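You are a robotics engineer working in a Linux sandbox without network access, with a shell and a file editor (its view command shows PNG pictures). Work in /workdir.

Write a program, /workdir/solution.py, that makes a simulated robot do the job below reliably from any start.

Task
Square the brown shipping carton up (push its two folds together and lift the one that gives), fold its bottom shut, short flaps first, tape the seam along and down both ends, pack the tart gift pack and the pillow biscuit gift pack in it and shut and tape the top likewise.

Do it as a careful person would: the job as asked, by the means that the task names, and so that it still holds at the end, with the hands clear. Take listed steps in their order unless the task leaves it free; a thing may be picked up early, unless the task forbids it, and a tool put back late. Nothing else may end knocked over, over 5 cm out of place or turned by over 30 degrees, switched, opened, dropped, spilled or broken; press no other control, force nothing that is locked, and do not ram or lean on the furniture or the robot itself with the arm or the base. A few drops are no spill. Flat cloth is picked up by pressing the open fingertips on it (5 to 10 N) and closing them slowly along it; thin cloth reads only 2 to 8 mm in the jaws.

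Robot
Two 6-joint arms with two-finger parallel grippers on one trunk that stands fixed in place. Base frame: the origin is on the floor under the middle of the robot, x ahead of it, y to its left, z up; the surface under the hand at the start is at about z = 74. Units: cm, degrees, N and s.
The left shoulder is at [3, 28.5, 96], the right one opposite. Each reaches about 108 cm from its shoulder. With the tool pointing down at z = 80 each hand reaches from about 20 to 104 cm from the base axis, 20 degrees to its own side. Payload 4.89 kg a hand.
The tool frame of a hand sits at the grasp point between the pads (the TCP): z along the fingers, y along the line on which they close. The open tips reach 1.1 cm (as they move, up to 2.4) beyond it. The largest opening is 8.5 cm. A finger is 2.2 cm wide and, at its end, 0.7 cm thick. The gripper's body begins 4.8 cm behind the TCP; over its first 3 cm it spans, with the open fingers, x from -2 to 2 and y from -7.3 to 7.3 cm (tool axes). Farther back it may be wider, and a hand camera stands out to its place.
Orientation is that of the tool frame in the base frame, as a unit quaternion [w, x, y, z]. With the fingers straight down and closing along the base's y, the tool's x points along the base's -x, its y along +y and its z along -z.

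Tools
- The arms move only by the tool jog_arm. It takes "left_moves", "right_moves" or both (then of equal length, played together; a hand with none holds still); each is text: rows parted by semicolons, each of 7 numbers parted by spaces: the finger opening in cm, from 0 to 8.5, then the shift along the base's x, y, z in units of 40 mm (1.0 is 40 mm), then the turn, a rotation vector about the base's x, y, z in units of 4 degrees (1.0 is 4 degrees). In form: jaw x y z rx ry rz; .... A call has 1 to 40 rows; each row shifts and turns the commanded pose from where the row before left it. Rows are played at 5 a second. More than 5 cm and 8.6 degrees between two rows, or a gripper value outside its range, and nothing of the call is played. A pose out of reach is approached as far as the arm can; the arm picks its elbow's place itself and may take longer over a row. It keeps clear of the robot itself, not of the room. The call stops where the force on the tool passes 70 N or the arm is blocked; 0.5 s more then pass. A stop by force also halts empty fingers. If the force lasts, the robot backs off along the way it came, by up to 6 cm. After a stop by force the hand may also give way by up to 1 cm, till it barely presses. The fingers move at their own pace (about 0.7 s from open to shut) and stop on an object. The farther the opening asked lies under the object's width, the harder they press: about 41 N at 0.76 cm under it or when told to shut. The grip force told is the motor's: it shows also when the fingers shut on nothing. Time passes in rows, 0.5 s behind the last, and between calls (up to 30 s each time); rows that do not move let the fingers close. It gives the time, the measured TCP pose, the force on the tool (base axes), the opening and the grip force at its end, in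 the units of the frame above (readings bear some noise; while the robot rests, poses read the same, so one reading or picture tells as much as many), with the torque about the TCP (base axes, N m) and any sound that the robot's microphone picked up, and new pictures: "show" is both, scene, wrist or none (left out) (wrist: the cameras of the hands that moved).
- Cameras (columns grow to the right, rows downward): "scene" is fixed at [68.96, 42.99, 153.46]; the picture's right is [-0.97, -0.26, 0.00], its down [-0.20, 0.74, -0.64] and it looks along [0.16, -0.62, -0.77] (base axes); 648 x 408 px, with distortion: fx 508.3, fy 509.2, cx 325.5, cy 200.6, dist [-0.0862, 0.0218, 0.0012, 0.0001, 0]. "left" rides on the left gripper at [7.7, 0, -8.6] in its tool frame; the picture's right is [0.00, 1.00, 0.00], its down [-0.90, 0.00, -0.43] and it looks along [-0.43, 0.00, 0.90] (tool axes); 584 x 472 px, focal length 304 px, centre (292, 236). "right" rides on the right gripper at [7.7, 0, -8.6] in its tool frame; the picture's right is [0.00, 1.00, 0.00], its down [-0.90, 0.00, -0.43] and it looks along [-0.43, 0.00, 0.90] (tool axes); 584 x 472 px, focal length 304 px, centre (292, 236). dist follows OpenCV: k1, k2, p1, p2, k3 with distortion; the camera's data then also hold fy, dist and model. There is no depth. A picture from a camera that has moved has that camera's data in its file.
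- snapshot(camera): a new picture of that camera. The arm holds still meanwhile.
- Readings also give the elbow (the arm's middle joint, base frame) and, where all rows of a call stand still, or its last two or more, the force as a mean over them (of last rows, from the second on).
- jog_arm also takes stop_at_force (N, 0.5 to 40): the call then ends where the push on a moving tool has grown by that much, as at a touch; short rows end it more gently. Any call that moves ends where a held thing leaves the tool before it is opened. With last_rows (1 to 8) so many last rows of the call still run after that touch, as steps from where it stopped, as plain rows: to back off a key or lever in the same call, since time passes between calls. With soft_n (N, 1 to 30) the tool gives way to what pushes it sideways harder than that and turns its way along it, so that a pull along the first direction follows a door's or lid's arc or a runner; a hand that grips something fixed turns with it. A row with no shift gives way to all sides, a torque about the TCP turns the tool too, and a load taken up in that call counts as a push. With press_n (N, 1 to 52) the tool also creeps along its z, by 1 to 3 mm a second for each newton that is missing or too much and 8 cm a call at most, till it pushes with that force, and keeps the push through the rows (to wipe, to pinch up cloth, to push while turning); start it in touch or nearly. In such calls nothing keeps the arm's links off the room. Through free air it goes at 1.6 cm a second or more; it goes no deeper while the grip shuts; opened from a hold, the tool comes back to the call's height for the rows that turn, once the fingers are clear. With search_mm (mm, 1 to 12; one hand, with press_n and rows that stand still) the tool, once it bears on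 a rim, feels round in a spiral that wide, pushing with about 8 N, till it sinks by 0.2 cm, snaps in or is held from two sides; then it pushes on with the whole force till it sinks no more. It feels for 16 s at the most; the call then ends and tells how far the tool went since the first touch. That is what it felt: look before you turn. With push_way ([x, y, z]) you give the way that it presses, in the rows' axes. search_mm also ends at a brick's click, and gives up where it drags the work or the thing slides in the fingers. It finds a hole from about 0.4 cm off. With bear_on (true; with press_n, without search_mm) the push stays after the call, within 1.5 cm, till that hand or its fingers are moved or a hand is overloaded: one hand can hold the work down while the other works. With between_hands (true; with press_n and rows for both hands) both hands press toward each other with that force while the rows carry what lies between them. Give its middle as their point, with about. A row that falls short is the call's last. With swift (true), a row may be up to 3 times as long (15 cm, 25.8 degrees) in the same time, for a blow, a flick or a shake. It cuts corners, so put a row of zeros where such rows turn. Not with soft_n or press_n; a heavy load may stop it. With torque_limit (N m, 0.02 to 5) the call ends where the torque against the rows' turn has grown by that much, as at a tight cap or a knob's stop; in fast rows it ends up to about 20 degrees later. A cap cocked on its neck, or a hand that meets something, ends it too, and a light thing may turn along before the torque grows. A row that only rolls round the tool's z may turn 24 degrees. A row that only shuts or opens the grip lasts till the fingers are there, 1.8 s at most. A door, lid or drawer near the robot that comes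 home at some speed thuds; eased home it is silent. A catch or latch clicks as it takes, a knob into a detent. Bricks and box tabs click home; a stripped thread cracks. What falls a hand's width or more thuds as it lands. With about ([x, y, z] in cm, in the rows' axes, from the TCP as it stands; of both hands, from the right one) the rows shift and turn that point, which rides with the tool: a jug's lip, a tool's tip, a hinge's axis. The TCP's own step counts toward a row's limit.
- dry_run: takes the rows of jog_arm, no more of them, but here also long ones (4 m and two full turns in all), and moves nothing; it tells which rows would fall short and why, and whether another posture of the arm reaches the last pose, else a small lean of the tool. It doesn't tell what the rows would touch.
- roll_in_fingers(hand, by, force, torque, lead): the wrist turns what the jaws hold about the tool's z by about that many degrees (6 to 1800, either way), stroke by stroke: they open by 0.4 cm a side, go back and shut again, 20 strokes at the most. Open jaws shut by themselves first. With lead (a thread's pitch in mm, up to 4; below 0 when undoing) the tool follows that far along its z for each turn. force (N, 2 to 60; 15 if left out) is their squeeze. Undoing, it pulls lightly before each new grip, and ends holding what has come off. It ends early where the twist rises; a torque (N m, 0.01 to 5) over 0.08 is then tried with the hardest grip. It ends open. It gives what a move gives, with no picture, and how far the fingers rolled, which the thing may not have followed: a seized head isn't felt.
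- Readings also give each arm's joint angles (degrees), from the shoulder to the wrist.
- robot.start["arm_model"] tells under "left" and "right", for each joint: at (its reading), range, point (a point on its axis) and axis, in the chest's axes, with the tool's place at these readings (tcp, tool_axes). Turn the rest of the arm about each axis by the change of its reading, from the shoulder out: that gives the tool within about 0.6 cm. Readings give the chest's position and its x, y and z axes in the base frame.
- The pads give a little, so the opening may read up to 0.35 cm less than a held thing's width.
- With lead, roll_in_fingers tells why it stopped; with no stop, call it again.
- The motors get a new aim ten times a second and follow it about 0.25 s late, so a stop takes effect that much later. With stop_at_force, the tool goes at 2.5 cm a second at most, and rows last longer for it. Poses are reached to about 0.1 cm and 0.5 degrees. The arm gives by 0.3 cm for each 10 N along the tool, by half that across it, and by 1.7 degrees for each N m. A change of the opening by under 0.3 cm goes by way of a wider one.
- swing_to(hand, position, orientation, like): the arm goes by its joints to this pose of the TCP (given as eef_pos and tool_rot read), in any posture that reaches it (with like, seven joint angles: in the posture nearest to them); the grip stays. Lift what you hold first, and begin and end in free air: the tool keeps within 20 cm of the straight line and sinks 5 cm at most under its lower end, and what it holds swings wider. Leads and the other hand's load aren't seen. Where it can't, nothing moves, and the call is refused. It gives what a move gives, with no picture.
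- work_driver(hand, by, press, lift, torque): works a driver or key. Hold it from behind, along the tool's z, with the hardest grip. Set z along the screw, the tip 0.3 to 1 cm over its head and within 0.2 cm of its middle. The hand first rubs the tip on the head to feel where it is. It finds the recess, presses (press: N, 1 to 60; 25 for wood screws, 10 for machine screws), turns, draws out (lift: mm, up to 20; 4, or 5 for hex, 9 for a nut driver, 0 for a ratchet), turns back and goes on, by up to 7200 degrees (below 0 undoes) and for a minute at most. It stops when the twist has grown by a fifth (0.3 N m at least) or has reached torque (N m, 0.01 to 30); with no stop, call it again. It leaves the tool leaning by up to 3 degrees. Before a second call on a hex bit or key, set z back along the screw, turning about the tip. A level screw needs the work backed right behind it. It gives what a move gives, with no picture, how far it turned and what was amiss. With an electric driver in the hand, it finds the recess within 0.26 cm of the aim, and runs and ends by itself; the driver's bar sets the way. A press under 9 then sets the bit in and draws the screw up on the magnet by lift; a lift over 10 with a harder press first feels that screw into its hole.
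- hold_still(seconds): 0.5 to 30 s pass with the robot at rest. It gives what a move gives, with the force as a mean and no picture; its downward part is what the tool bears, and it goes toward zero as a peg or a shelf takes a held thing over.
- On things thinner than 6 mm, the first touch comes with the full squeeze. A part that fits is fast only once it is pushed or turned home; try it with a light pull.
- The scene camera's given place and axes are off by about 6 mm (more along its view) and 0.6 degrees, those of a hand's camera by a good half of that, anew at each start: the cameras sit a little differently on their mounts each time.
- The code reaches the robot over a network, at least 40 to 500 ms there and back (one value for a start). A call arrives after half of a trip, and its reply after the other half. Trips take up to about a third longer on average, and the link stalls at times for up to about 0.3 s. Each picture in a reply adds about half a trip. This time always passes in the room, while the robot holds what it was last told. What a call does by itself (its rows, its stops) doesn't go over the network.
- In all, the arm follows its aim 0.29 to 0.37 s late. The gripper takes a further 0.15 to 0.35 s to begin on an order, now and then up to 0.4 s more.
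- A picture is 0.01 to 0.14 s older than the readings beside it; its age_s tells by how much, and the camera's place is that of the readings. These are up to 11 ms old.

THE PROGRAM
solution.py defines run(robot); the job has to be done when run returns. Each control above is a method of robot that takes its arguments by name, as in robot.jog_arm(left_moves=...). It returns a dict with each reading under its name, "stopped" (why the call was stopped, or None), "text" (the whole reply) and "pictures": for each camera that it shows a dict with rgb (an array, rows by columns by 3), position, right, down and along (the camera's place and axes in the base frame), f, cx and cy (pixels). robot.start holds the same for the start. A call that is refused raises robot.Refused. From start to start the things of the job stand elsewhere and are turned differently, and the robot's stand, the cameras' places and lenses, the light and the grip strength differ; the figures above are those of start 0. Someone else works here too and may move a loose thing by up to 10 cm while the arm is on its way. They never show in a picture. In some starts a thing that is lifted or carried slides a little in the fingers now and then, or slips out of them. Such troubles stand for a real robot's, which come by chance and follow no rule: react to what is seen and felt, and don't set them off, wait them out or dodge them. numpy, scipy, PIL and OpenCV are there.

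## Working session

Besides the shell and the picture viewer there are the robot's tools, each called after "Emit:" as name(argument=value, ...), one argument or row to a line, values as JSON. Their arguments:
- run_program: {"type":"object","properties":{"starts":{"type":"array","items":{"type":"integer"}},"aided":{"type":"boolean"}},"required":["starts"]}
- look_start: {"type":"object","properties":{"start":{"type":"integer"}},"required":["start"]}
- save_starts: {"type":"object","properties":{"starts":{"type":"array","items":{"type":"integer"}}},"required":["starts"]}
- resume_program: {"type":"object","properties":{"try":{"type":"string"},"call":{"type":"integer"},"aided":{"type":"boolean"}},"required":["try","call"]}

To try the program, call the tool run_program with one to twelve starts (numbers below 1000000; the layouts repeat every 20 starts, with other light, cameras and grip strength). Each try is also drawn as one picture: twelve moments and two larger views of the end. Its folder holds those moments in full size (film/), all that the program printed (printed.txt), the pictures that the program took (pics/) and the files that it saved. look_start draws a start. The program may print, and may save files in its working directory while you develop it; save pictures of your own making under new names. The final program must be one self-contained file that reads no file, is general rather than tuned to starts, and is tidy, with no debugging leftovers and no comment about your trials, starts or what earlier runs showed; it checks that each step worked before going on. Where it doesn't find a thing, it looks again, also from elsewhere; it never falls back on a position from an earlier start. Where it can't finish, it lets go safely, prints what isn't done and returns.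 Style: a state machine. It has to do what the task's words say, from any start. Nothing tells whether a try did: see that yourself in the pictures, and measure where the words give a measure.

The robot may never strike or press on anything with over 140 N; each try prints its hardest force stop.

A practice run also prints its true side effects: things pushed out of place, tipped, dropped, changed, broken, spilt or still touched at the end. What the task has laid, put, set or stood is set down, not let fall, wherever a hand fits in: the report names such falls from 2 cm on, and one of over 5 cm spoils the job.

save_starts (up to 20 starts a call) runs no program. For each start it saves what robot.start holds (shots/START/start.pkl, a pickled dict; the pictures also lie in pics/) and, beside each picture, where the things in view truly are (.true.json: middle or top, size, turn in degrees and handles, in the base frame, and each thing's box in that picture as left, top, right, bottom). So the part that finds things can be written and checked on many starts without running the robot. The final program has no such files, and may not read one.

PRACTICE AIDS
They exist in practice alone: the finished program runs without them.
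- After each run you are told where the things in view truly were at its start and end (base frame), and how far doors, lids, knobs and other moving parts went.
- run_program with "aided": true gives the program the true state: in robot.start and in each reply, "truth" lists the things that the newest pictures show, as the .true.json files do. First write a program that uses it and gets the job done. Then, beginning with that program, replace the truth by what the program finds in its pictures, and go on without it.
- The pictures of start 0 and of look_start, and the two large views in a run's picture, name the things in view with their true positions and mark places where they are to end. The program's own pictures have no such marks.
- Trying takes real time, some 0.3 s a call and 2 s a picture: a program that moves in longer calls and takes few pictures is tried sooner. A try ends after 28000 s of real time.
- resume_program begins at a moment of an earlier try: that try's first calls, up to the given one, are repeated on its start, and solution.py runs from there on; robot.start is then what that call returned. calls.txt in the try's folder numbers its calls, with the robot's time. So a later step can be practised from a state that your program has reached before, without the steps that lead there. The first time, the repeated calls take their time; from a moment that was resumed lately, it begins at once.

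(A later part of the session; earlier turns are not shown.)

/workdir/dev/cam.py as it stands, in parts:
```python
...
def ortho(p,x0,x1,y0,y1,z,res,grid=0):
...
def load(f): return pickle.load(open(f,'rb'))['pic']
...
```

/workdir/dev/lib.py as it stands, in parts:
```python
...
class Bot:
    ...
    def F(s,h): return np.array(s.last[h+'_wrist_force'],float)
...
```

View /workdir/v/m.png

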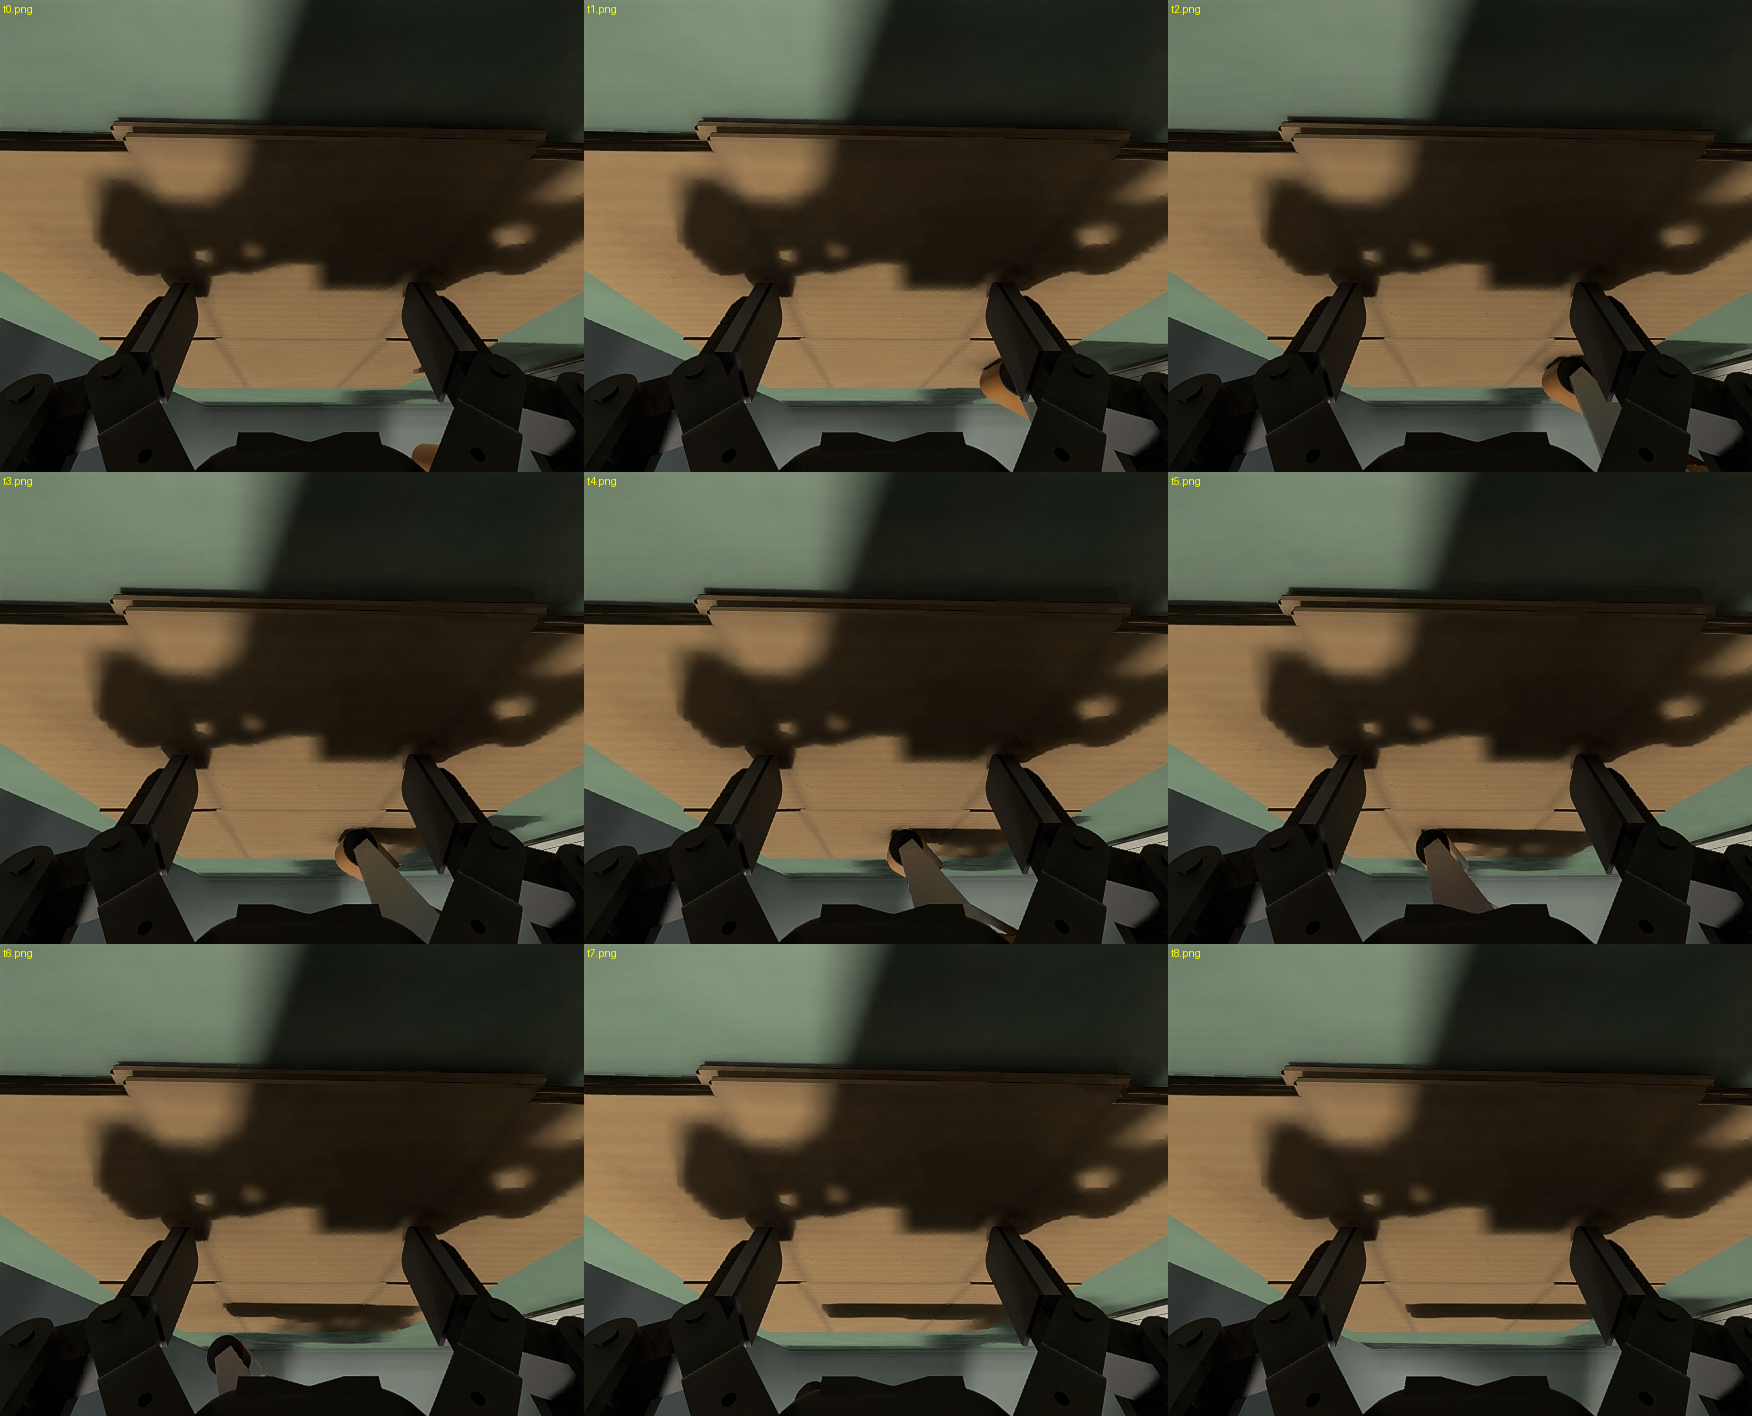

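```bash
cd /workdir; python3 -c "
from PIL import Image
import numpy as np
ims=[]
for k,c in ((1,(370,330,470,430)),(2,(345,330,445,430)),(3,(310,330,410,430)),(5,(230,330,330,430)),(6,(190,350,290,450))):
    a=np.array(Image.open('runs/008_start19/t%d.png'%k).crop(c).rotate(180).resize((380,380),Image.LANCZOS))/255.
    ims.append((a**.6*255).astype('uint8'))
a=np.array(Image.open(sorted(__import__('glob').glob('runs/008_start19/film/*.png'))[-1]).crop((220,60,460,260)).resize((720,600),Image.LANCZOS))
W=np.zeros((980,1900,3),'uint8'); W[:380]=np.hstack(ims); W[380:,:720]=a[...,:3]
Image.fromarray(W).save('v/m.png')"
```

```text
(no output)
```

View /workdir/v/m.png

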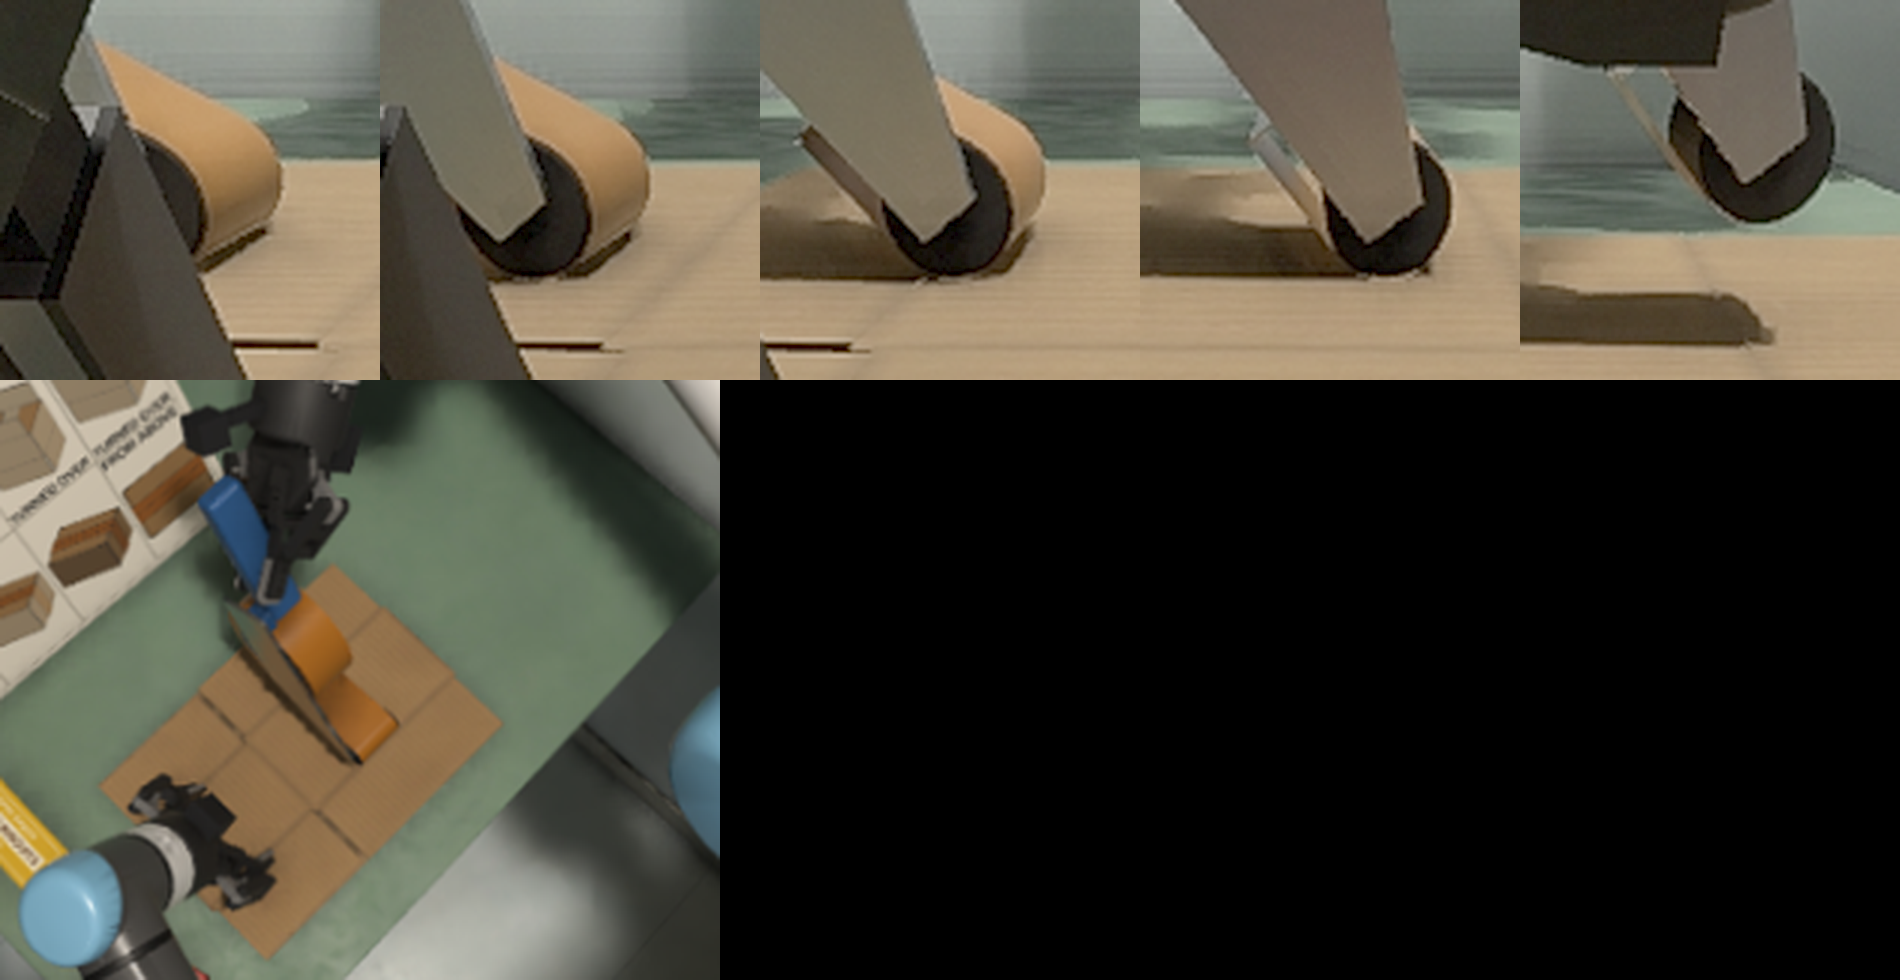

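```bash
cd /workdir
cat > dev/layouts.py <<'E'
import json,pickle,numpy as np,cv2,sys
sys.path.insert(0,'/workdir/dev')
from cam import *
from PIL import Image
L={}
ims=[]
for s in range(20):
    T={}
    for c in ('scene','left','right'):
        for t in json.load(open(f'/workdir/shots/{s}/pics/000_{c}.true.json'))['things']: T[t['name']]=t
    g=np.array(T['blue tape gun']['centre'][:2]); O=g-[15.3,0]
    def box(c,yaw,a,b): 
        e=np.array([np.cos(np.radians(yaw)),np.sin(np.radians(yaw))]); n=np.array([-e[1],e[0]]); return np.array([c+e*i*a/2+n*j*b/2 for i,j in((1,1),(1,-1),(-1,-1),(-1,1))])
    c=T['brown shipping carton']; e=np.array([np.cos(np.radians(c['yaw'])),np.sin(np.radians(c['yaw']))]); cc=np.array(c['centre'][:2])+7*e-O
    out=[]
    for n in('tart gift pack','pillow biscuit gift pack'):
        B=box(np.array(T[n]['centre'][:2])-O,T[n]['yaw'],12.5,5.6); out.append('x %.0f..%.0f y %.0f..%.0f'%(B[:,0].min(),B[:,0].max(),B[:,1].min(),B[:,1].max()))
    l=T.get('carton leaflet')
    print(s,O.round(0),'flat',cc.round(1),c['yaw'],out,(np.array(l['centre'][:2])-O,l['yaw'],l['size']) if l else '')
    d=pickle.load(open(f'/workdir/shots/{s}/start.pkl','rb'))
    ims.append(ortho(d['pictures']['scene'],O[0]-5,O[0]+60,O[1]-25,O[1]+70,74,.25,10)[:260,:380])
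Image.fromarray(np.vstack([np.hstack(ims[i*5:i*5+5]) for i in range(4)])).save('/workdir/v/m.png')
E
python3 dev/layouts.py
```

```text
0 [ 64. -50.] flat [21.3 27.2] -124.0 ['x 1..14 y 46..53', 'x 23..36 y 46..54'] 
1 [ 59. -44.] flat [24.6 25.8] -87.0 ['x 9..22 y 48..59', 'x 25..38 y 49..61'] 
2 [ 49. -54.] flat [16.5 28.1] -90.0 ['x 4..16 y 51..57', 'x 24..33 y 47..61'] (array([50.9, 28.1]), -90.0, [42.0, 19.3, 26.5])
3 [ 64. -44.] flat [15.8 26.6] -76.0 ['x 5..18 y 46..54', 'x 23..36 y 50..56'] 
4 [ 64. -44.] flat [14.  27.9] -92.0 ['x 10..23 y 53..60', 'x 27..40 y 47..53'] 
5 [ 64. -54.] flat [18.1 29.7] -1.0 ['x 2..11 y 47..60', 'x 20..30 y 46..60'] 
6 [ 54. -40.] flat [17.3 26.3] -111.0 ['x 2..13 y 47..60', 'x 26..38 y 46..60'] 
7 [ 54. -44.] flat [13.8 27.6] -84.0 ['x 10..18 y 47..60', 'x 28..41 y 46..53'] (array([45.5, 21.3]), -98.0, [42.0, 19.3, 26.5])
8 [ 49. -44.] flat [18.  26.9] -80.0 ['x 4..16 y 50..56', 'x 21..35 y 47..58'] (array([49.5, 26.9]), -97.0, [42.0, 19.3, 26.5])
9 [ 64. -50.] flat [19.1 28.8] -81.0 ['x 5..18 y 54..60', 'x 27..38 y 49..62'] 
10 [ 64. -54.] flat [10.6 26.1] -78.0 ['x 5..11 y 47..59', 'x 23..36 y 53..60'] 
11 [ 49. -40.] flat [14.2 26.7] -71.0 ['x 7..14 y 48..61', 'x 30..39 y 47..60'] (array([50.6, 21.3]), -79.0, [42.0, 19.3, 26.5])
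12 [ 59. -40.] flat [25.3 26.3] -69.0 ['x -0..11 y 45..58', 'x 26..39 y 51..58'] 
13 [ 59. -50.] flat [14.1 26.1] -84.0 ['x 5..19 y 49..62', 'x 30..44 y 49..59'] 
14 [ 64. -44.] flat [ 9.6 26.1] -94.0 ['x 3..17 y 49..58', 'x 22..34 y 48..61'] 
15 [ 54. -40.] flat [ 9.5 31.2] -87.0 ['x 10..24 y 51..60', 'x 26..39 y 44..54'] 
16 [ 64. -44.] flat [10.2 26.9] -96.0 ['x 2..9 y 48..60', 'x 22..36 y 51..60'] 
17 [ 59. -50.] flat [17.3 25.7] -77.0 ['x 2..16 y 48..58', 'x 24..32 y 46..59'] 
18 [ 54. -44.] flat [18.1 28. ] -92.0 ['x 1..14 y 47..59', 'x 28..38 y 46..60'] 
19 [ 59. -44.] flat [17.3 29.2] -91.0 ['x 7..21 y 51..59', 'x 26..39 y 52..58'] 
```

View /workdir/v/m.png

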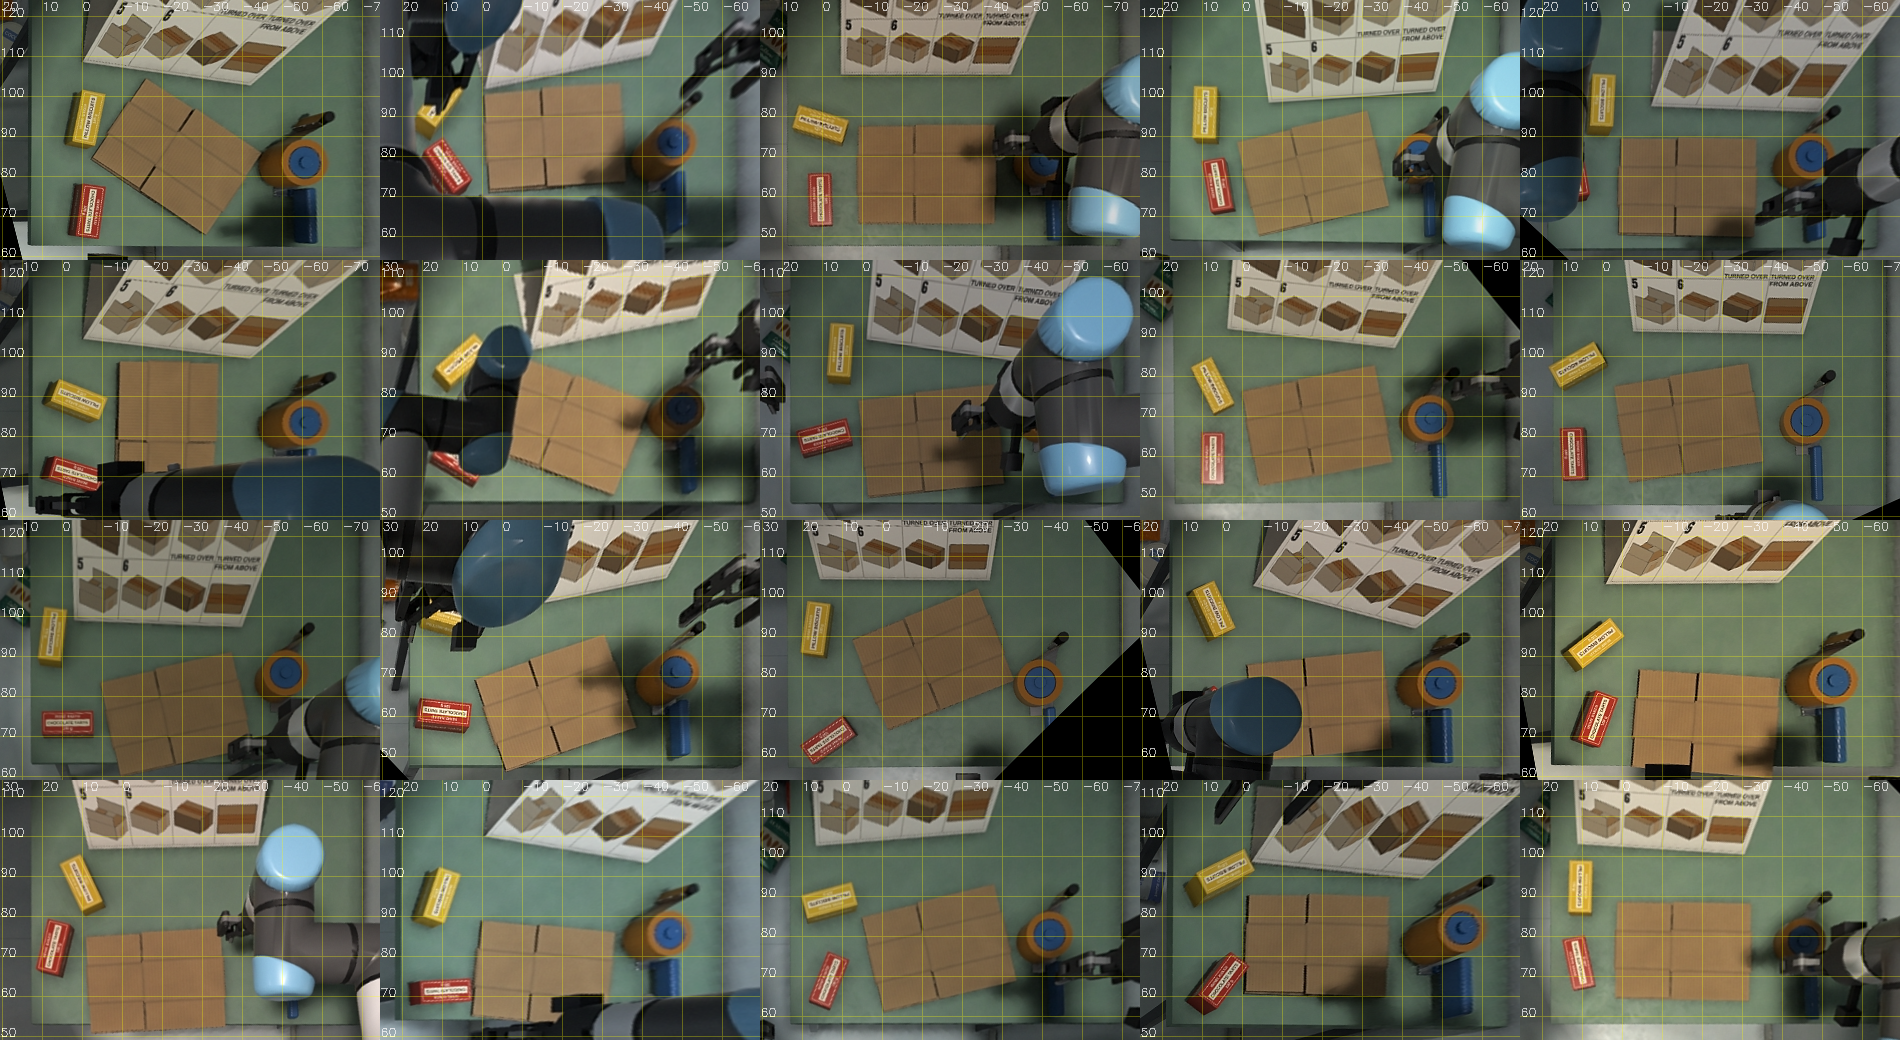

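```bash
mkdir -p /workdir/dev/src; cd /workdir
cat > dev/src/10_base.py <<'E'
import cv2
import numpy as np
from scipy import ndimage, optimize
from scipy.spatial.transform import Rotation

# ---------------------------------------------------------------- geometry

X, Y, Z = np.eye(3)
HANDS = ("left", "right")


def vec(*values):
    return np.array(values, float)


def unit(v):
    return np.asarray(v, float) / np.linalg.norm(v)


def sin(degrees):
    return np.sin(np.radians(degrees))


def cos(degrees):
    return np.cos(np.radians(degrees))


def wrap(degrees, period=360.0):
    return (degrees + period / 2) % period - period / 2


def shift(*v):
    """A pose (4 x 4) that only shifts."""
    m = np.eye(4)
    m[:3, 3] = v[0] if len(v) == 1 else v
    return m


def turn(axis, degrees):
    """A pose that only turns."""
    m = np.eye(4)
    m[:3, :3] = Rotation.from_rotvec(unit(axis) * np.radians(degrees)).as_matrix()
    return m


def facing(z, x):
    """The turn whose z axis is z and whose x axis is as near to x as can be."""
    z = unit(z)
    x = unit(x - z * np.dot(x, z))
    m = np.eye(4)
    m[:3, :3] = np.stack([x, np.cross(z, x), z], 1)
    return m


def place(pose, points):
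    return np.asarray(points, float) @ pose[:3, :3].T + pose[:3, 3]


def inverse(pose):
    return np.linalg.inv(pose)


def heading(pose):
    return np.degrees(np.arctan2(pose[1, 0], pose[0, 0]))


def between(a, b):
    """Shift and rotation vector (degrees) that lead from pose a to pose b."""
    return b[:3, 3] - a[:3, 3], np.degrees(Rotation.from_matrix(b[:3, :3] @ a[:3, :3].T).as_rotvec())


def blend(a, b, part):
    d, w = between(a, b)
    m = a.copy()
    m[:3, :3] = Rotation.from_rotvec(np.radians(w * part)).as_matrix() @ a[:3, :3]
    m[:3, 3] += d * part
    return m


def steps(first, last, longest):
    """Evenly spaced values after first, up to and including last."""
    return np.linspace(first, last, int(np.ceil(abs(last - first) / longest - 1e-6)) + 1)[1:]


DOWN = facing(-Z, -X)
E
cat > dev/src/20_rig.py <<'E'


# ---------------------------------------------------------------- the two arms

class Trouble(Exception):
    """A step did not work and cannot be mended."""


def tip_reach(jaw):
    """How far the fingertips stand beyond the tool's centre point."""
    return float(np.interp(jaw, [0, 2, 4, 5, 6, 7, 8.5], [2.36, 2.35, 2.2, 2.08, 1.9, 1.65, 1.12]))


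class Rig:
    """Moves the hands through poses and keeps the newest readings."""

    def __init__(self, robot):
        self.robot = robot
        self.now = robot.start
        self.aim = {h: self.pose(h) for h in HANDS}
        self.jaw = {h: min(8.5, self.width(h)) for h in HANDS}

    def pose(self, hand):
        w, x, y, z = self.now[hand + "_tool_rot"]
        m = shift(self.now[hand + "_eef_pos"])
        m[:3, :3] = Rotation.from_quat([x, y, z, w]).as_matrix()
        return m

    def force(self, hand):
        return np.array(self.now[hand + "_wrist_force"], float)

    def torque(self, hand):
        return np.array(self.now[hand + "_torque"], float)

    def width(self, hand):
        return float(self.now[hand + "_gripper_width"])

    def move(self, left=None, right=None, jaw=None, step=3.0, swing=6.0, rest=0, **options):
        """Goes through a pose or a list of poses with one hand or both; tells why it stopped, if it did.

        jaw is one opening for the moving hands, or one for each by name. step (cm) and swing
        (degrees) are the longest row; rest rows stand still at the end.
        """
        ways = {h: [w] if isinstance(w, np.ndarray) else list(w)
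                for h, w in zip(HANDS, (left, right)) if w is not None}
        if jaw is not None:
            self.jaw.update(jaw if isinstance(jaw, dict) else {h: jaw for h in ways})
        count = max(len(w) for w in ways.values())
        at = {h: self.aim[h] for h in ways}
        rows = []
        for i in range(count):
            to = {h: w[min(i, len(w) - 1)] for h, w in ways.items()}
            gaps = [between(at[h], to[h]) for h in ways]
            n = max(1, *(int(np.ceil(max(np.linalg.norm(d) / step, np.linalg.norm(w) / swing) - 1e-6))
                         for d, w in gaps))
            rows += [{h: blend(at[h], to[h], (k + 1) / n) for h in ways} for k in range(n)]
            at = to
        rows += [at] * rest
        for first in range(0, len(rows), 40):
            stopped = self._play(rows[first:first + 40], options)
            if stopped:
                return stopped
        return None

    def _play(self, rows, options):
        moves = {}
        for hand in rows[0]:
            lines = []
            for row in rows:
                d, w = between(self.aim[hand], row[hand])
                lines.append(" ".join("%.5f" % v for v in (self.jaw[hand], *(d / 4), *(w / 4))))
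                self.aim[hand] = row[hand]
            moves[hand + "_moves"] = "; ".join(lines)
        self.now = self.robot.jog_arm(**moves, **options)
        if self.now["stopped"]:
            for hand in HANDS:
                if hand in rows[0] or hand + " hand" in self.now["stopped"]:
                    self.aim[hand] = self.pose(hand)
        return self.now["stopped"]

    def grip(self, hands, jaw, rest=5):
        self.move(**{h: self.aim[h] for h in hands}, jaw=jaw, rest=rest)

    def settle(self, seconds=0.6):
        self.now = self.robot.hold_still(seconds=seconds)

    def picture(self, camera):
        return self.robot.snapshot(camera=camera)["pictures"][camera]
E
cat > dev/aid.py <<'E'
import pickle, sys
from PIL import Image
np.set_printoptions(precision=2, suppress=True, linewidth=200)
class Spy:
    """wraps robot: logs calls, collects truth"""
    def __init__(s,robot): s.r=robot; s.start=robot.start; s.Refused=robot.Refused; s.T={}; s.last=robot.start; s.n=0; s.verbose=True; s.take(robot.start)
    def take(s,r):
        for t in r.get('truth') or []: s.T[t['name'].replace('brown shipping carton','C')]=t
        if 'left_eef_pos' in r: s.last=r
        return r
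    def __getattr__(s,name):
        def f(**k):
            r=s.take(getattr(s.r,name)(**k)); s.n+=1
            if name in('jog_arm','swing_to'):
                known=('t:','left_','right_','chest','picture','stopped','left joints','right joints','stops so far','hardest press')
                ex=' | '.join(l for l in r['text'].split('\n') if l and not l.startswith(known))[:260]
                st=r['stopped'] or ''
                if 'changed by as much' in st: st='touch'
                if ex or (st and st!='touch'): print('  !%d'%s.n,st[:110],ex)
            return r
        return f
    def see(s,cams=('scene',),name=None):
        s.T={}
        for c in cams:
            r=s.snapshot(camera=c)
            if name: save(r['pictures'][c],name+('_'+c[0] if len(cams)>1 else ''),r.get('truth'))
        return s.T
    def state(s,tag='',cams=('scene',),name=None):
        T=s.see(cams,name); c=T.get('C')
        w=[t['now'] for k,t in T.items() if k in('C left wall','C right wall')]+[180-t['now'] for k,t in T.items() if k=='C back wall']
        fl=' '.join('%s=%.0f'%(k[2].upper()+k.split()[2][0],t['now']) for k,t in sorted(T.items()) if 'flap' in k and abs(t['now'])>.5)
        K=s.K()
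        print('#%d %s:'%(s.n,tag),'ang',w[:1],fl,'' if K is None else 'K %s x%s z%s'%(K[:3,3].round(1),K[:3,0].round(2),K[:3,2].round(2)))
    def K(s):
        """tube frame from whatever parts are seen: x to right wall, y to back wall, z to bottom"""
        T=s.T; w=[t['now'] for k,t in T.items() if k in('C left wall','C right wall')]+[180-t['now'] for k,t in T.items() if k=='C back wall']
        if not w: return None
        a=w[0]; d=vec(cos(a),sin(a),0); n=vec(-sin(a),cos(a),0)
        W={'front':(-7*d-.175*Y,5.05,Y),'back':(7*d+.175*Y,5.05,-Y),'left':(-10*X+.175*n,4.65,-n),'right':(10*X-.175*n,4.65,n)}
        P=[];Q=[]
        for k,(c,h,inw) in W.items():
            t=T.get('C' if k=='front' else 'C %s wall'%k)
            if t: P.append(c); Q.append(t['centre'])
            for e,g in(('bottom',1),('top',-1)):
                t=T.get('C %s %s flap'%(k,e))
                if t: P+= [c+g*h*Z, c+g*(h+3.6*cos(t['now']))*Z+3.6*sin(t['now'])*inw]; Q+=[t['pivot'],t['centre']]
        P=np.array(P);Q=np.array(Q)
        if len(P)<3 or np.linalg.svd(P-P.mean(0))[1][1]<1: return None
        R,_=Rotation.align_vectors(Q-Q.mean(0),P-P.mean(0)); K=np.eye(4); K[:3,:3]=R.as_matrix(); K[:3,3]=Q.mean(0)-K[:3,:3]@P.mean(0); s.ang=a
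        return K
    def feel(s,tag='',hs=HANDS):
        r=s.last
        print('#%d %s t=%.0f'%(s.n,tag,r['t']),*['%s p%s F%s T%s w%.2f'%(h[0].upper(),np.round(r[h+'_eef_pos'],1),np.array(r[h+'_wrist_force']),np.array(r[h+'_torque']),r[h+'_gripper_width']) for h in hs])
def save(p,name,truth=None):
    Image.fromarray(np.asarray(p['rgb']).astype('uint8')).save(name+'.png'); pickle.dump(dict(pic=p,truth=truth),open(name+'.pkl','wb'))
E
cat > dev/build.py <<'E'
import sys,glob
src=''.join(open(f).read() for f in sorted(glob.glob('/workdir/dev/src/*.py')))
if len(sys.argv)>1: src+='\n\n'+open('/workdir/dev/aid.py').read()+'\n\n'+''.join(open(f).read()+'\n' for f in sys.argv[1:])
open('/workdir/solution.py','w').write(src)
E
cat > dev/e1.py <<'E'
TABLE=74.
def lean(toward,deg,camera):
    """tool whose body leans toward a level direction"""
    return facing(-Z*cos(deg)-unit(toward)*sin(deg),camera)
def tip(point,ori,jaw,x=0.,y=0.):
    return shift(point)@ori@shift(-x,-y,-tip_reach(jaw))
def slide(g,r,F,goal):
    # F: frame of the flat carton's middle on the table (x to the right fold)
    def hands(F,z):
        return dict(left=tip(place(F,[-9,0,z+.75]),lean(vec(-.5,1,0),25,-X),0),right=tip(place(F,[6,0,z+1.0]),lean(vec(-.5,-1,0),10,-X),0))
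    g.move(**hands(F,14),jaw=0); g.move(**hands(F,1.5))
    for h in HANDS:
        g.move(**{h:hands(F,-1.2)[h]},stop_at_force=3,step=.3)
    z={h:g.aim[h][2,3]-hands(F,0)[h][2,3]-.2 for h in HANDS}; print(z)
    at=lambda F:{h:hands(F,z[h])[h] for h in HANDS}
    g.move(**at(F),rest=3); r.feel('press')
    W=[at(blend(F,goal,t)) for t in steps(0,1,.1)]
    g.move(**{h:[w[h] for w in W] for h in HANDS},step=1); r.feel('slid')
    g.move(**hands(goal,8))
def square(g,r,F):
    ex=F[:3,0]
    def L(x,deg): return tip(place(F,[x,0,.15+2.2*sin(deg)]),lean(-ex,deg,-ex*1+0*Z) ,5,x=-1.1)
    def R(x,z): return tip(place(F,[x,0,z]),lean(ex,20,ex),5,x=-1.1)
    g.move(left=shift(0,0,7)@L(-17.8,0),right=shift(0,0,7)@R(18,.84),jaw=5)
    g.move(left=L(-17.8,0),right=R(18,.84),step=1.5)
    g.move(left=L(-17.,0),step=.5)
    g.move(right=R(15,.84),stop_at_force=5,step=.15)
    xc=(place(g.aim['right'],[-1.1,0,tip_reach(5)])-F[:3,3])@ex; print('xc',xc)
    g.move(right=[R(xc-.5,.84),R(xc-.6,2.4),R(xc-1.2,2.5)],step=.3,rest=3); r.feel('pop'); r.state()
    def pair(a):
        deg=np.interp(a,[45,80],[0,26]); h=.15+2.2*sin(deg)
        xl=-17+min(0,-.35*sin(a)) if h<.6 else -17+(h-.35)/np.tan(np.radians(a))-.35/sin(a)
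        give=np.interp(a,[8,25,45],[1.1,.7,.4])
        return L(xl,deg),R(xc-14+14*cos(a)-give*cos(a/2),.35+14*sin(a)-give*sin(a/2)*.8)
    a0=9
    for a1 in (20,45,70,90,70,45):
        W=[pair(a) for a in steps(a0,a1,3)]; a0=a1
        g.move(left=[w[0] for w in W],right=[w[1] for w in W],rest=2); r.feel(a1); r.state()
    g.move(left=shift(-1.5*ex+Z)@g.aim['left'],right=shift(2.5*ex)@g.aim['right'],step=.5)
    g.move(left=shift(0,0,20)@g.aim['left'],right=shift(0,0,10)@g.aim['right'])
    r.state('free')
def flap_grips(K,a):
    d=vec(cos(a),sin(a),0); n=vec(-sin(a),cos(a),0)
    return {h:K@shift(s*(10*X-.175*n)+10.85*Z)@facing(-Z,-d) for h,s in zip(HANDS,(-1,1))}
def both(W): return {h:[w[h] for w in W] for h in HANDS}
def run(robot):
    r=Spy(robot); g=Rig(r); r.see(('scene','right'))
    gx,gy=r.T['blue tape gun']['centre'][:2]; O=vec(gx-15.3,gy,TABLE)
    c=r.T['C']; F=shift(*c['centre'][:2],TABLE)@turn(Z,c['yaw'])@shift(7,0,0)
    goal=shift(O+[8,24.5,0])@turn(Z,-90)
    slide(g,r,F,goal); r.state('slid'); K=r.K(); F=shift(*K[:2,3],TABLE)@turn(Z,heading(K)); print(F[:3,3]-O,heading(F))
    square(g,r,F)
    K=r.K(); a=r.ang
    G=flap_grips(K,a)
    g.move(**{h:shift(-14,0,14)@G[h]@turn(Y,35) for h in HANDS},jaw=4)
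    g.move(**{h:G[h]@shift(0,0,-6) for h in HANDS}); r.state('pre',('left','right'),'pre')
    g.move(**G,step=1.5); g.grip(HANDS,0); r.feel('grip'); r.state()
    K1=shift(0,0,74+7.35+2-K[2,3])@K
    g.move(**both([flap_grips(blend(K,K1,t),a+(90-a)*t) for t in steps(0,1,.1)]),rest=3); r.feel(90); r.state()
    a=90
    for a1 in (105,120,135,120,110,100,90,80,70):
        g.move(**both([flap_grips(K1,x) for x in steps(a,a1,5)]),rest=4); a=a1; r.feel(a1); r.state()
E
python3 dev/build.py dev/e1.py
```

```text
(no output)
```

Emit:
run_program(
  starts=[10],
  aided=true,
)

```text
start 10: the program ran to its end; ended at 98 s after 58 calls; force stops 0; side effects: none; picture: runs/009_start10/film.png
truly, at the start (base frame, cm): brown shipping carton middle [73.2, -21.6, 74.2], turned -78.0 degrees; tart gift pack middle [71.9, -1.6, 75.9], turned -90.0 degrees; brown shipping carton inside top [68.8, -22.5, 81.3], turned -78.0 degrees; pillow biscuit gift pack middle [93.2, 2.0, 75.9], turned 173.0 degrees; brown shipping carton back bottom flap middle [67.7, -37.1, 75.1], turned to 0.0 degrees (shut 90.0, open 0.0); brown shipping carton front bottom flap middle [64.8, -23.4, 74.2], turned to 0.0 degrees (shut 90.0, open 0.0); brown shipping carton left bottom flap middle [64.5, -20.3, 74.8], turned to 0.0 degrees (shut 90.0, open 0.0); brown shipping carton back wall middle [76.2, -35.2, 75.1], turned to 178.0 degrees (shut 90.0, open 0.0); brown shipping carton left wall middle [72.6, -18.6, 74.8], turned to 2.0 degrees (shut 90.0, open 0.0); brown shipping carton back top flap middle [84.6, -33.4, 75.1], turned to 0.0 degrees (shut 90.0, open 0.0); blue tape gun middle [79.4, -54.5, 76.9], turned 2.0 degrees; brown shipping carton front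 top flap middle [81.6, -19.7, 74.2], turned to 0.0 degrees (shut 90.0, open 0.0); brown shipping carton left top flap middle [80.6, -16.9, 74.8], turned to 0.0 degrees (shut 90.0, open 0.0)
truly, at the end (base frame, cm): brown shipping carton middle [72.3, -22.9, 74.2], turned -85.0 degrees; tart gift pack middle [71.9, -1.6, 75.9], turned -90.0 degrees; brown shipping carton inside top [67.8, -23.3, 81.3], turned -85.0 degrees; pillow biscuit gift pack middle [93.2, 2.0, 75.9], turned 173.0 degrees; brown shipping carton left bottom flap middle [63.8, -20.6, 74.8], turned to 0.0 degrees (shut 90.0, open 0.0); brown shipping carton right bottom flap middle [65.5, -40.5, 74.4], turned to -0.0 degrees (shut 90.0, open 0.0); brown shipping carton back bottom flap middle [64.8, -37.5, 75.1], turned to 0.0 degrees (shut 90.0, open 0.0); brown shipping carton front bottom flap middle [63.7, -23.6, 74.2], turned to 0.1 degrees (shut 90.0, open 0.0); brown shipping carton back wall middle [73.4, -36.8, 75.1], turned to 178.0 degrees (shut 90.0, open 0.0); brown shipping carton left wall middle [72.0, -19.9, 74.8], turned to 2.0 degrees (shut 90.0, open 0.0); brown shipping carton left top flap middle [80.2, -19.2, 74.8], turned to 0.0 degrees (shut 90.0, open 0.0); brown shipping carton back top flap middle [82.0, -36.1, 75.1], turned to 0.0 degrees (shut 90.0, open 0.0); brown shipping carton front top flap middle [80.9, -22.2, 74.2], turned to 0.0 degrees (shut 90.0, open 0.0); blue tape gun middle [79.8, -55.4, 76.9], turned 1.0 degrees; carton leaflet middle [107.1, -24.4, 87.3], turned -92.0 degrees
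truly, parts that move: brown shipping carton back bottom flap turns from 90 (shut) to 0 (open) degrees: 0 at the start, 0 to 0 on the way, 0 at the end; brown shipping carton front bottom flap turns from 90 (shut) to 0 (open) degrees: 0 at the start, 0 to 0.1 on the way, 0.1 at the end; brown shipping carton left bottom flap turns from 90 (shut) to 0 (open) degrees: 0 at the start, 0 to 0 on the way, 0 at the end; brown shipping carton back wall turns from 90 (shut) to 0 (open) degrees: 178 at the start, 178 to 178 on the way, 178 at the end; brown shipping carton left wall turns from 90 (shut) to 0 (open) degrees: 2 at the start, 2 to 2 on the way, 2 at the end; brown shipping carton back top flap turns from 90 (shut) to 0 (open) degrees: 0 at the start, 0 to 0 on the way, 0 at the end; brown shipping carton front top flap turns from 90 (shut) to 0 (open) degrees: 0 at the start, 0 to 0 on the way, 0 at the end; brown shipping carton left top flap turns from 90 (shut) to 0 (open) degrees: 0 at the start, 0 to 0 on the way, 0 at the end
 79.8] F[ 0.3 -0.8 -0.9] T[-0.01  0.   -0.04] w0.01
#40 : ang [2.0]  K [ 72.8 -29.9  74.7] x[ 0.08 -1.    0.  ] z[-1.   -0.08 -0.  ]
#41 105 t=76 L p[ 61.8 -19.3  79.2] F[-0.2  0.1 -0.3] T[0. 0. 0.] w0.01 R p[ 63.9 -41.   79.8] F[ 0.3 -0.1 -0.4] T[ 0.03 -0.03 -0.06] w0.01
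#42 : ang [2.0]  K [ 72.8 -29.9  74.7] x[ 0.08 -1.    0.  ] z[-1.   -0.08 -0.  ]
#43 120 t=79 L p[ 61.8 -19.3  79.2] F[ 0.  -0.9 -0.2] T[-0.04  0.   -0.03] w0.01 R p[ 63.8 -41.   79.8] F[-0.5 -0.9 -0.4] T[ 0.02  0.05 -0.04] w0.01
#44 : ang [2.0]  K [ 72.8 -29.9  74.7] x[ 0.08 -1.    0.  ] z[-1.   -0.08 -0.  ]
#45 135 t=82 L p[ 61.7 -19.4  79.2] F[ 0.5 -0.2 -0.2] T[-0.01 -0.03 -0.03] w0.01 R p[ 63.8 -41.   79.9] F[ 0.   0.5 -0.5] T[ 0.04  0.01 -0.01] w0.01
#46 : ang [2.0]  K [ 72.8 -29.9  74.7] x[ 0.08 -1.    0.  ] z[-1.   -0.08 -0.  ]
#47 120 t=85 L p[ 61.7 -19.3  79.2] F[-0.9  0.5 -0.2] T[-0.01 -0.03  0.03] w0.01 R p[ 63.8 -41.1  79.9] F[-0.8 -0.7  0.6] T[ 0.   -0.01 -0.02] w0.01
#48 : ang [2.0]  K [ 72.8 -29.9  74.7] x[ 0.08 -1.    0.  ] z[-1.   -0.08 -0.  ]
#49 110 t=88 L p[ 61.8 -19.4  79.3] F[ 0.4  0.4 -0.2] T[ 0.04  0.   -0.02] w0.01 R p[ 63.8 -41.   79.8] F[ 0.6  0.  -0.4] T[ 0.01 -0.02 -0.03] w0.01
#50 : ang [2.0]  K [ 72.8 -29.9  74.7] x[ 0.08 -1.    0.  ] z[-1.   -0.08 -0.  ]
#51 100 t=90 L p[ 61.7 -19.3  79.2] F[ 0.  -0.2 -1. ] T[ 0.02 -0.03  0.01] w0.01 R p[ 63.8 -41.   79.8] F[-0.3  0.1 -0.4] T[0.02 0.02 0.05] w0.01
#52 : ang [2.0]  K [ 72.8 -29.9  74.7] x[ 0.08 -1.    0.  ] z[-1.   -0.08 -0.  ]
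#53 90 t=93 L p[ 61.7 -19.3  79.3] F[ 0.4  0.  -0.9] T[-0.02  0.02  0.02] w0.01 R p[ 63.8 -41.1  79.8] F[ 0.4 -0.2  0. ] T[ 0.03 -0.02  0.  ] w0.01
#54 : ang [2.0]  K [ 72.8 -29.9  74.7] x[ 0.08 -1.    0.  ] z[-1.   -0.08 -0.  ]
  !55  right hand out of reach, approached as far as the arm can: row 2 (row 2: joint 4 at its end (1 is at the shoulder); short by 0.2 cm and 3.0 degrees)
#55 80 t=95 L p[ 61.7 -19.3  79.3] F[-0.4  0.   0.3] T[-0.04  0.01 -0.02] w0.01 R p[ 64.2 -41.2  79.9] F[-0.3  0.8  0. ] T[-0.01 -0.01  0.01] w0.01
#56 : ang [2.0]  K [ 72.8 -29.9  74.7] x[ 0.08 -1.    0.  ] z[-1.   -0.08 -0.  ]
  !57  right hand out of reach, approached as far as the arm can: row 1 (row 1: joint 4 at its end (1 is at the shoulder); short by 0.2 cm and 3.0 degrees)
#57 70 t=97 L p[ 61.7 -19.3  79.4] F[-0.1 -0.1 -1.1] T[ 0.01 -0.03 -0.04] w0.01 R p[ 64.3 -41.2  79.9] F[ 1.  -0.9 -0.5] T[ 0.01  0.02 -0.01] w0.01
#58 : ang [2.0]  K [ 72.8 -29.9  74.7] x[ 0.08 -1.    0.  ] z[-1.   -0.08 -0.  ]
```

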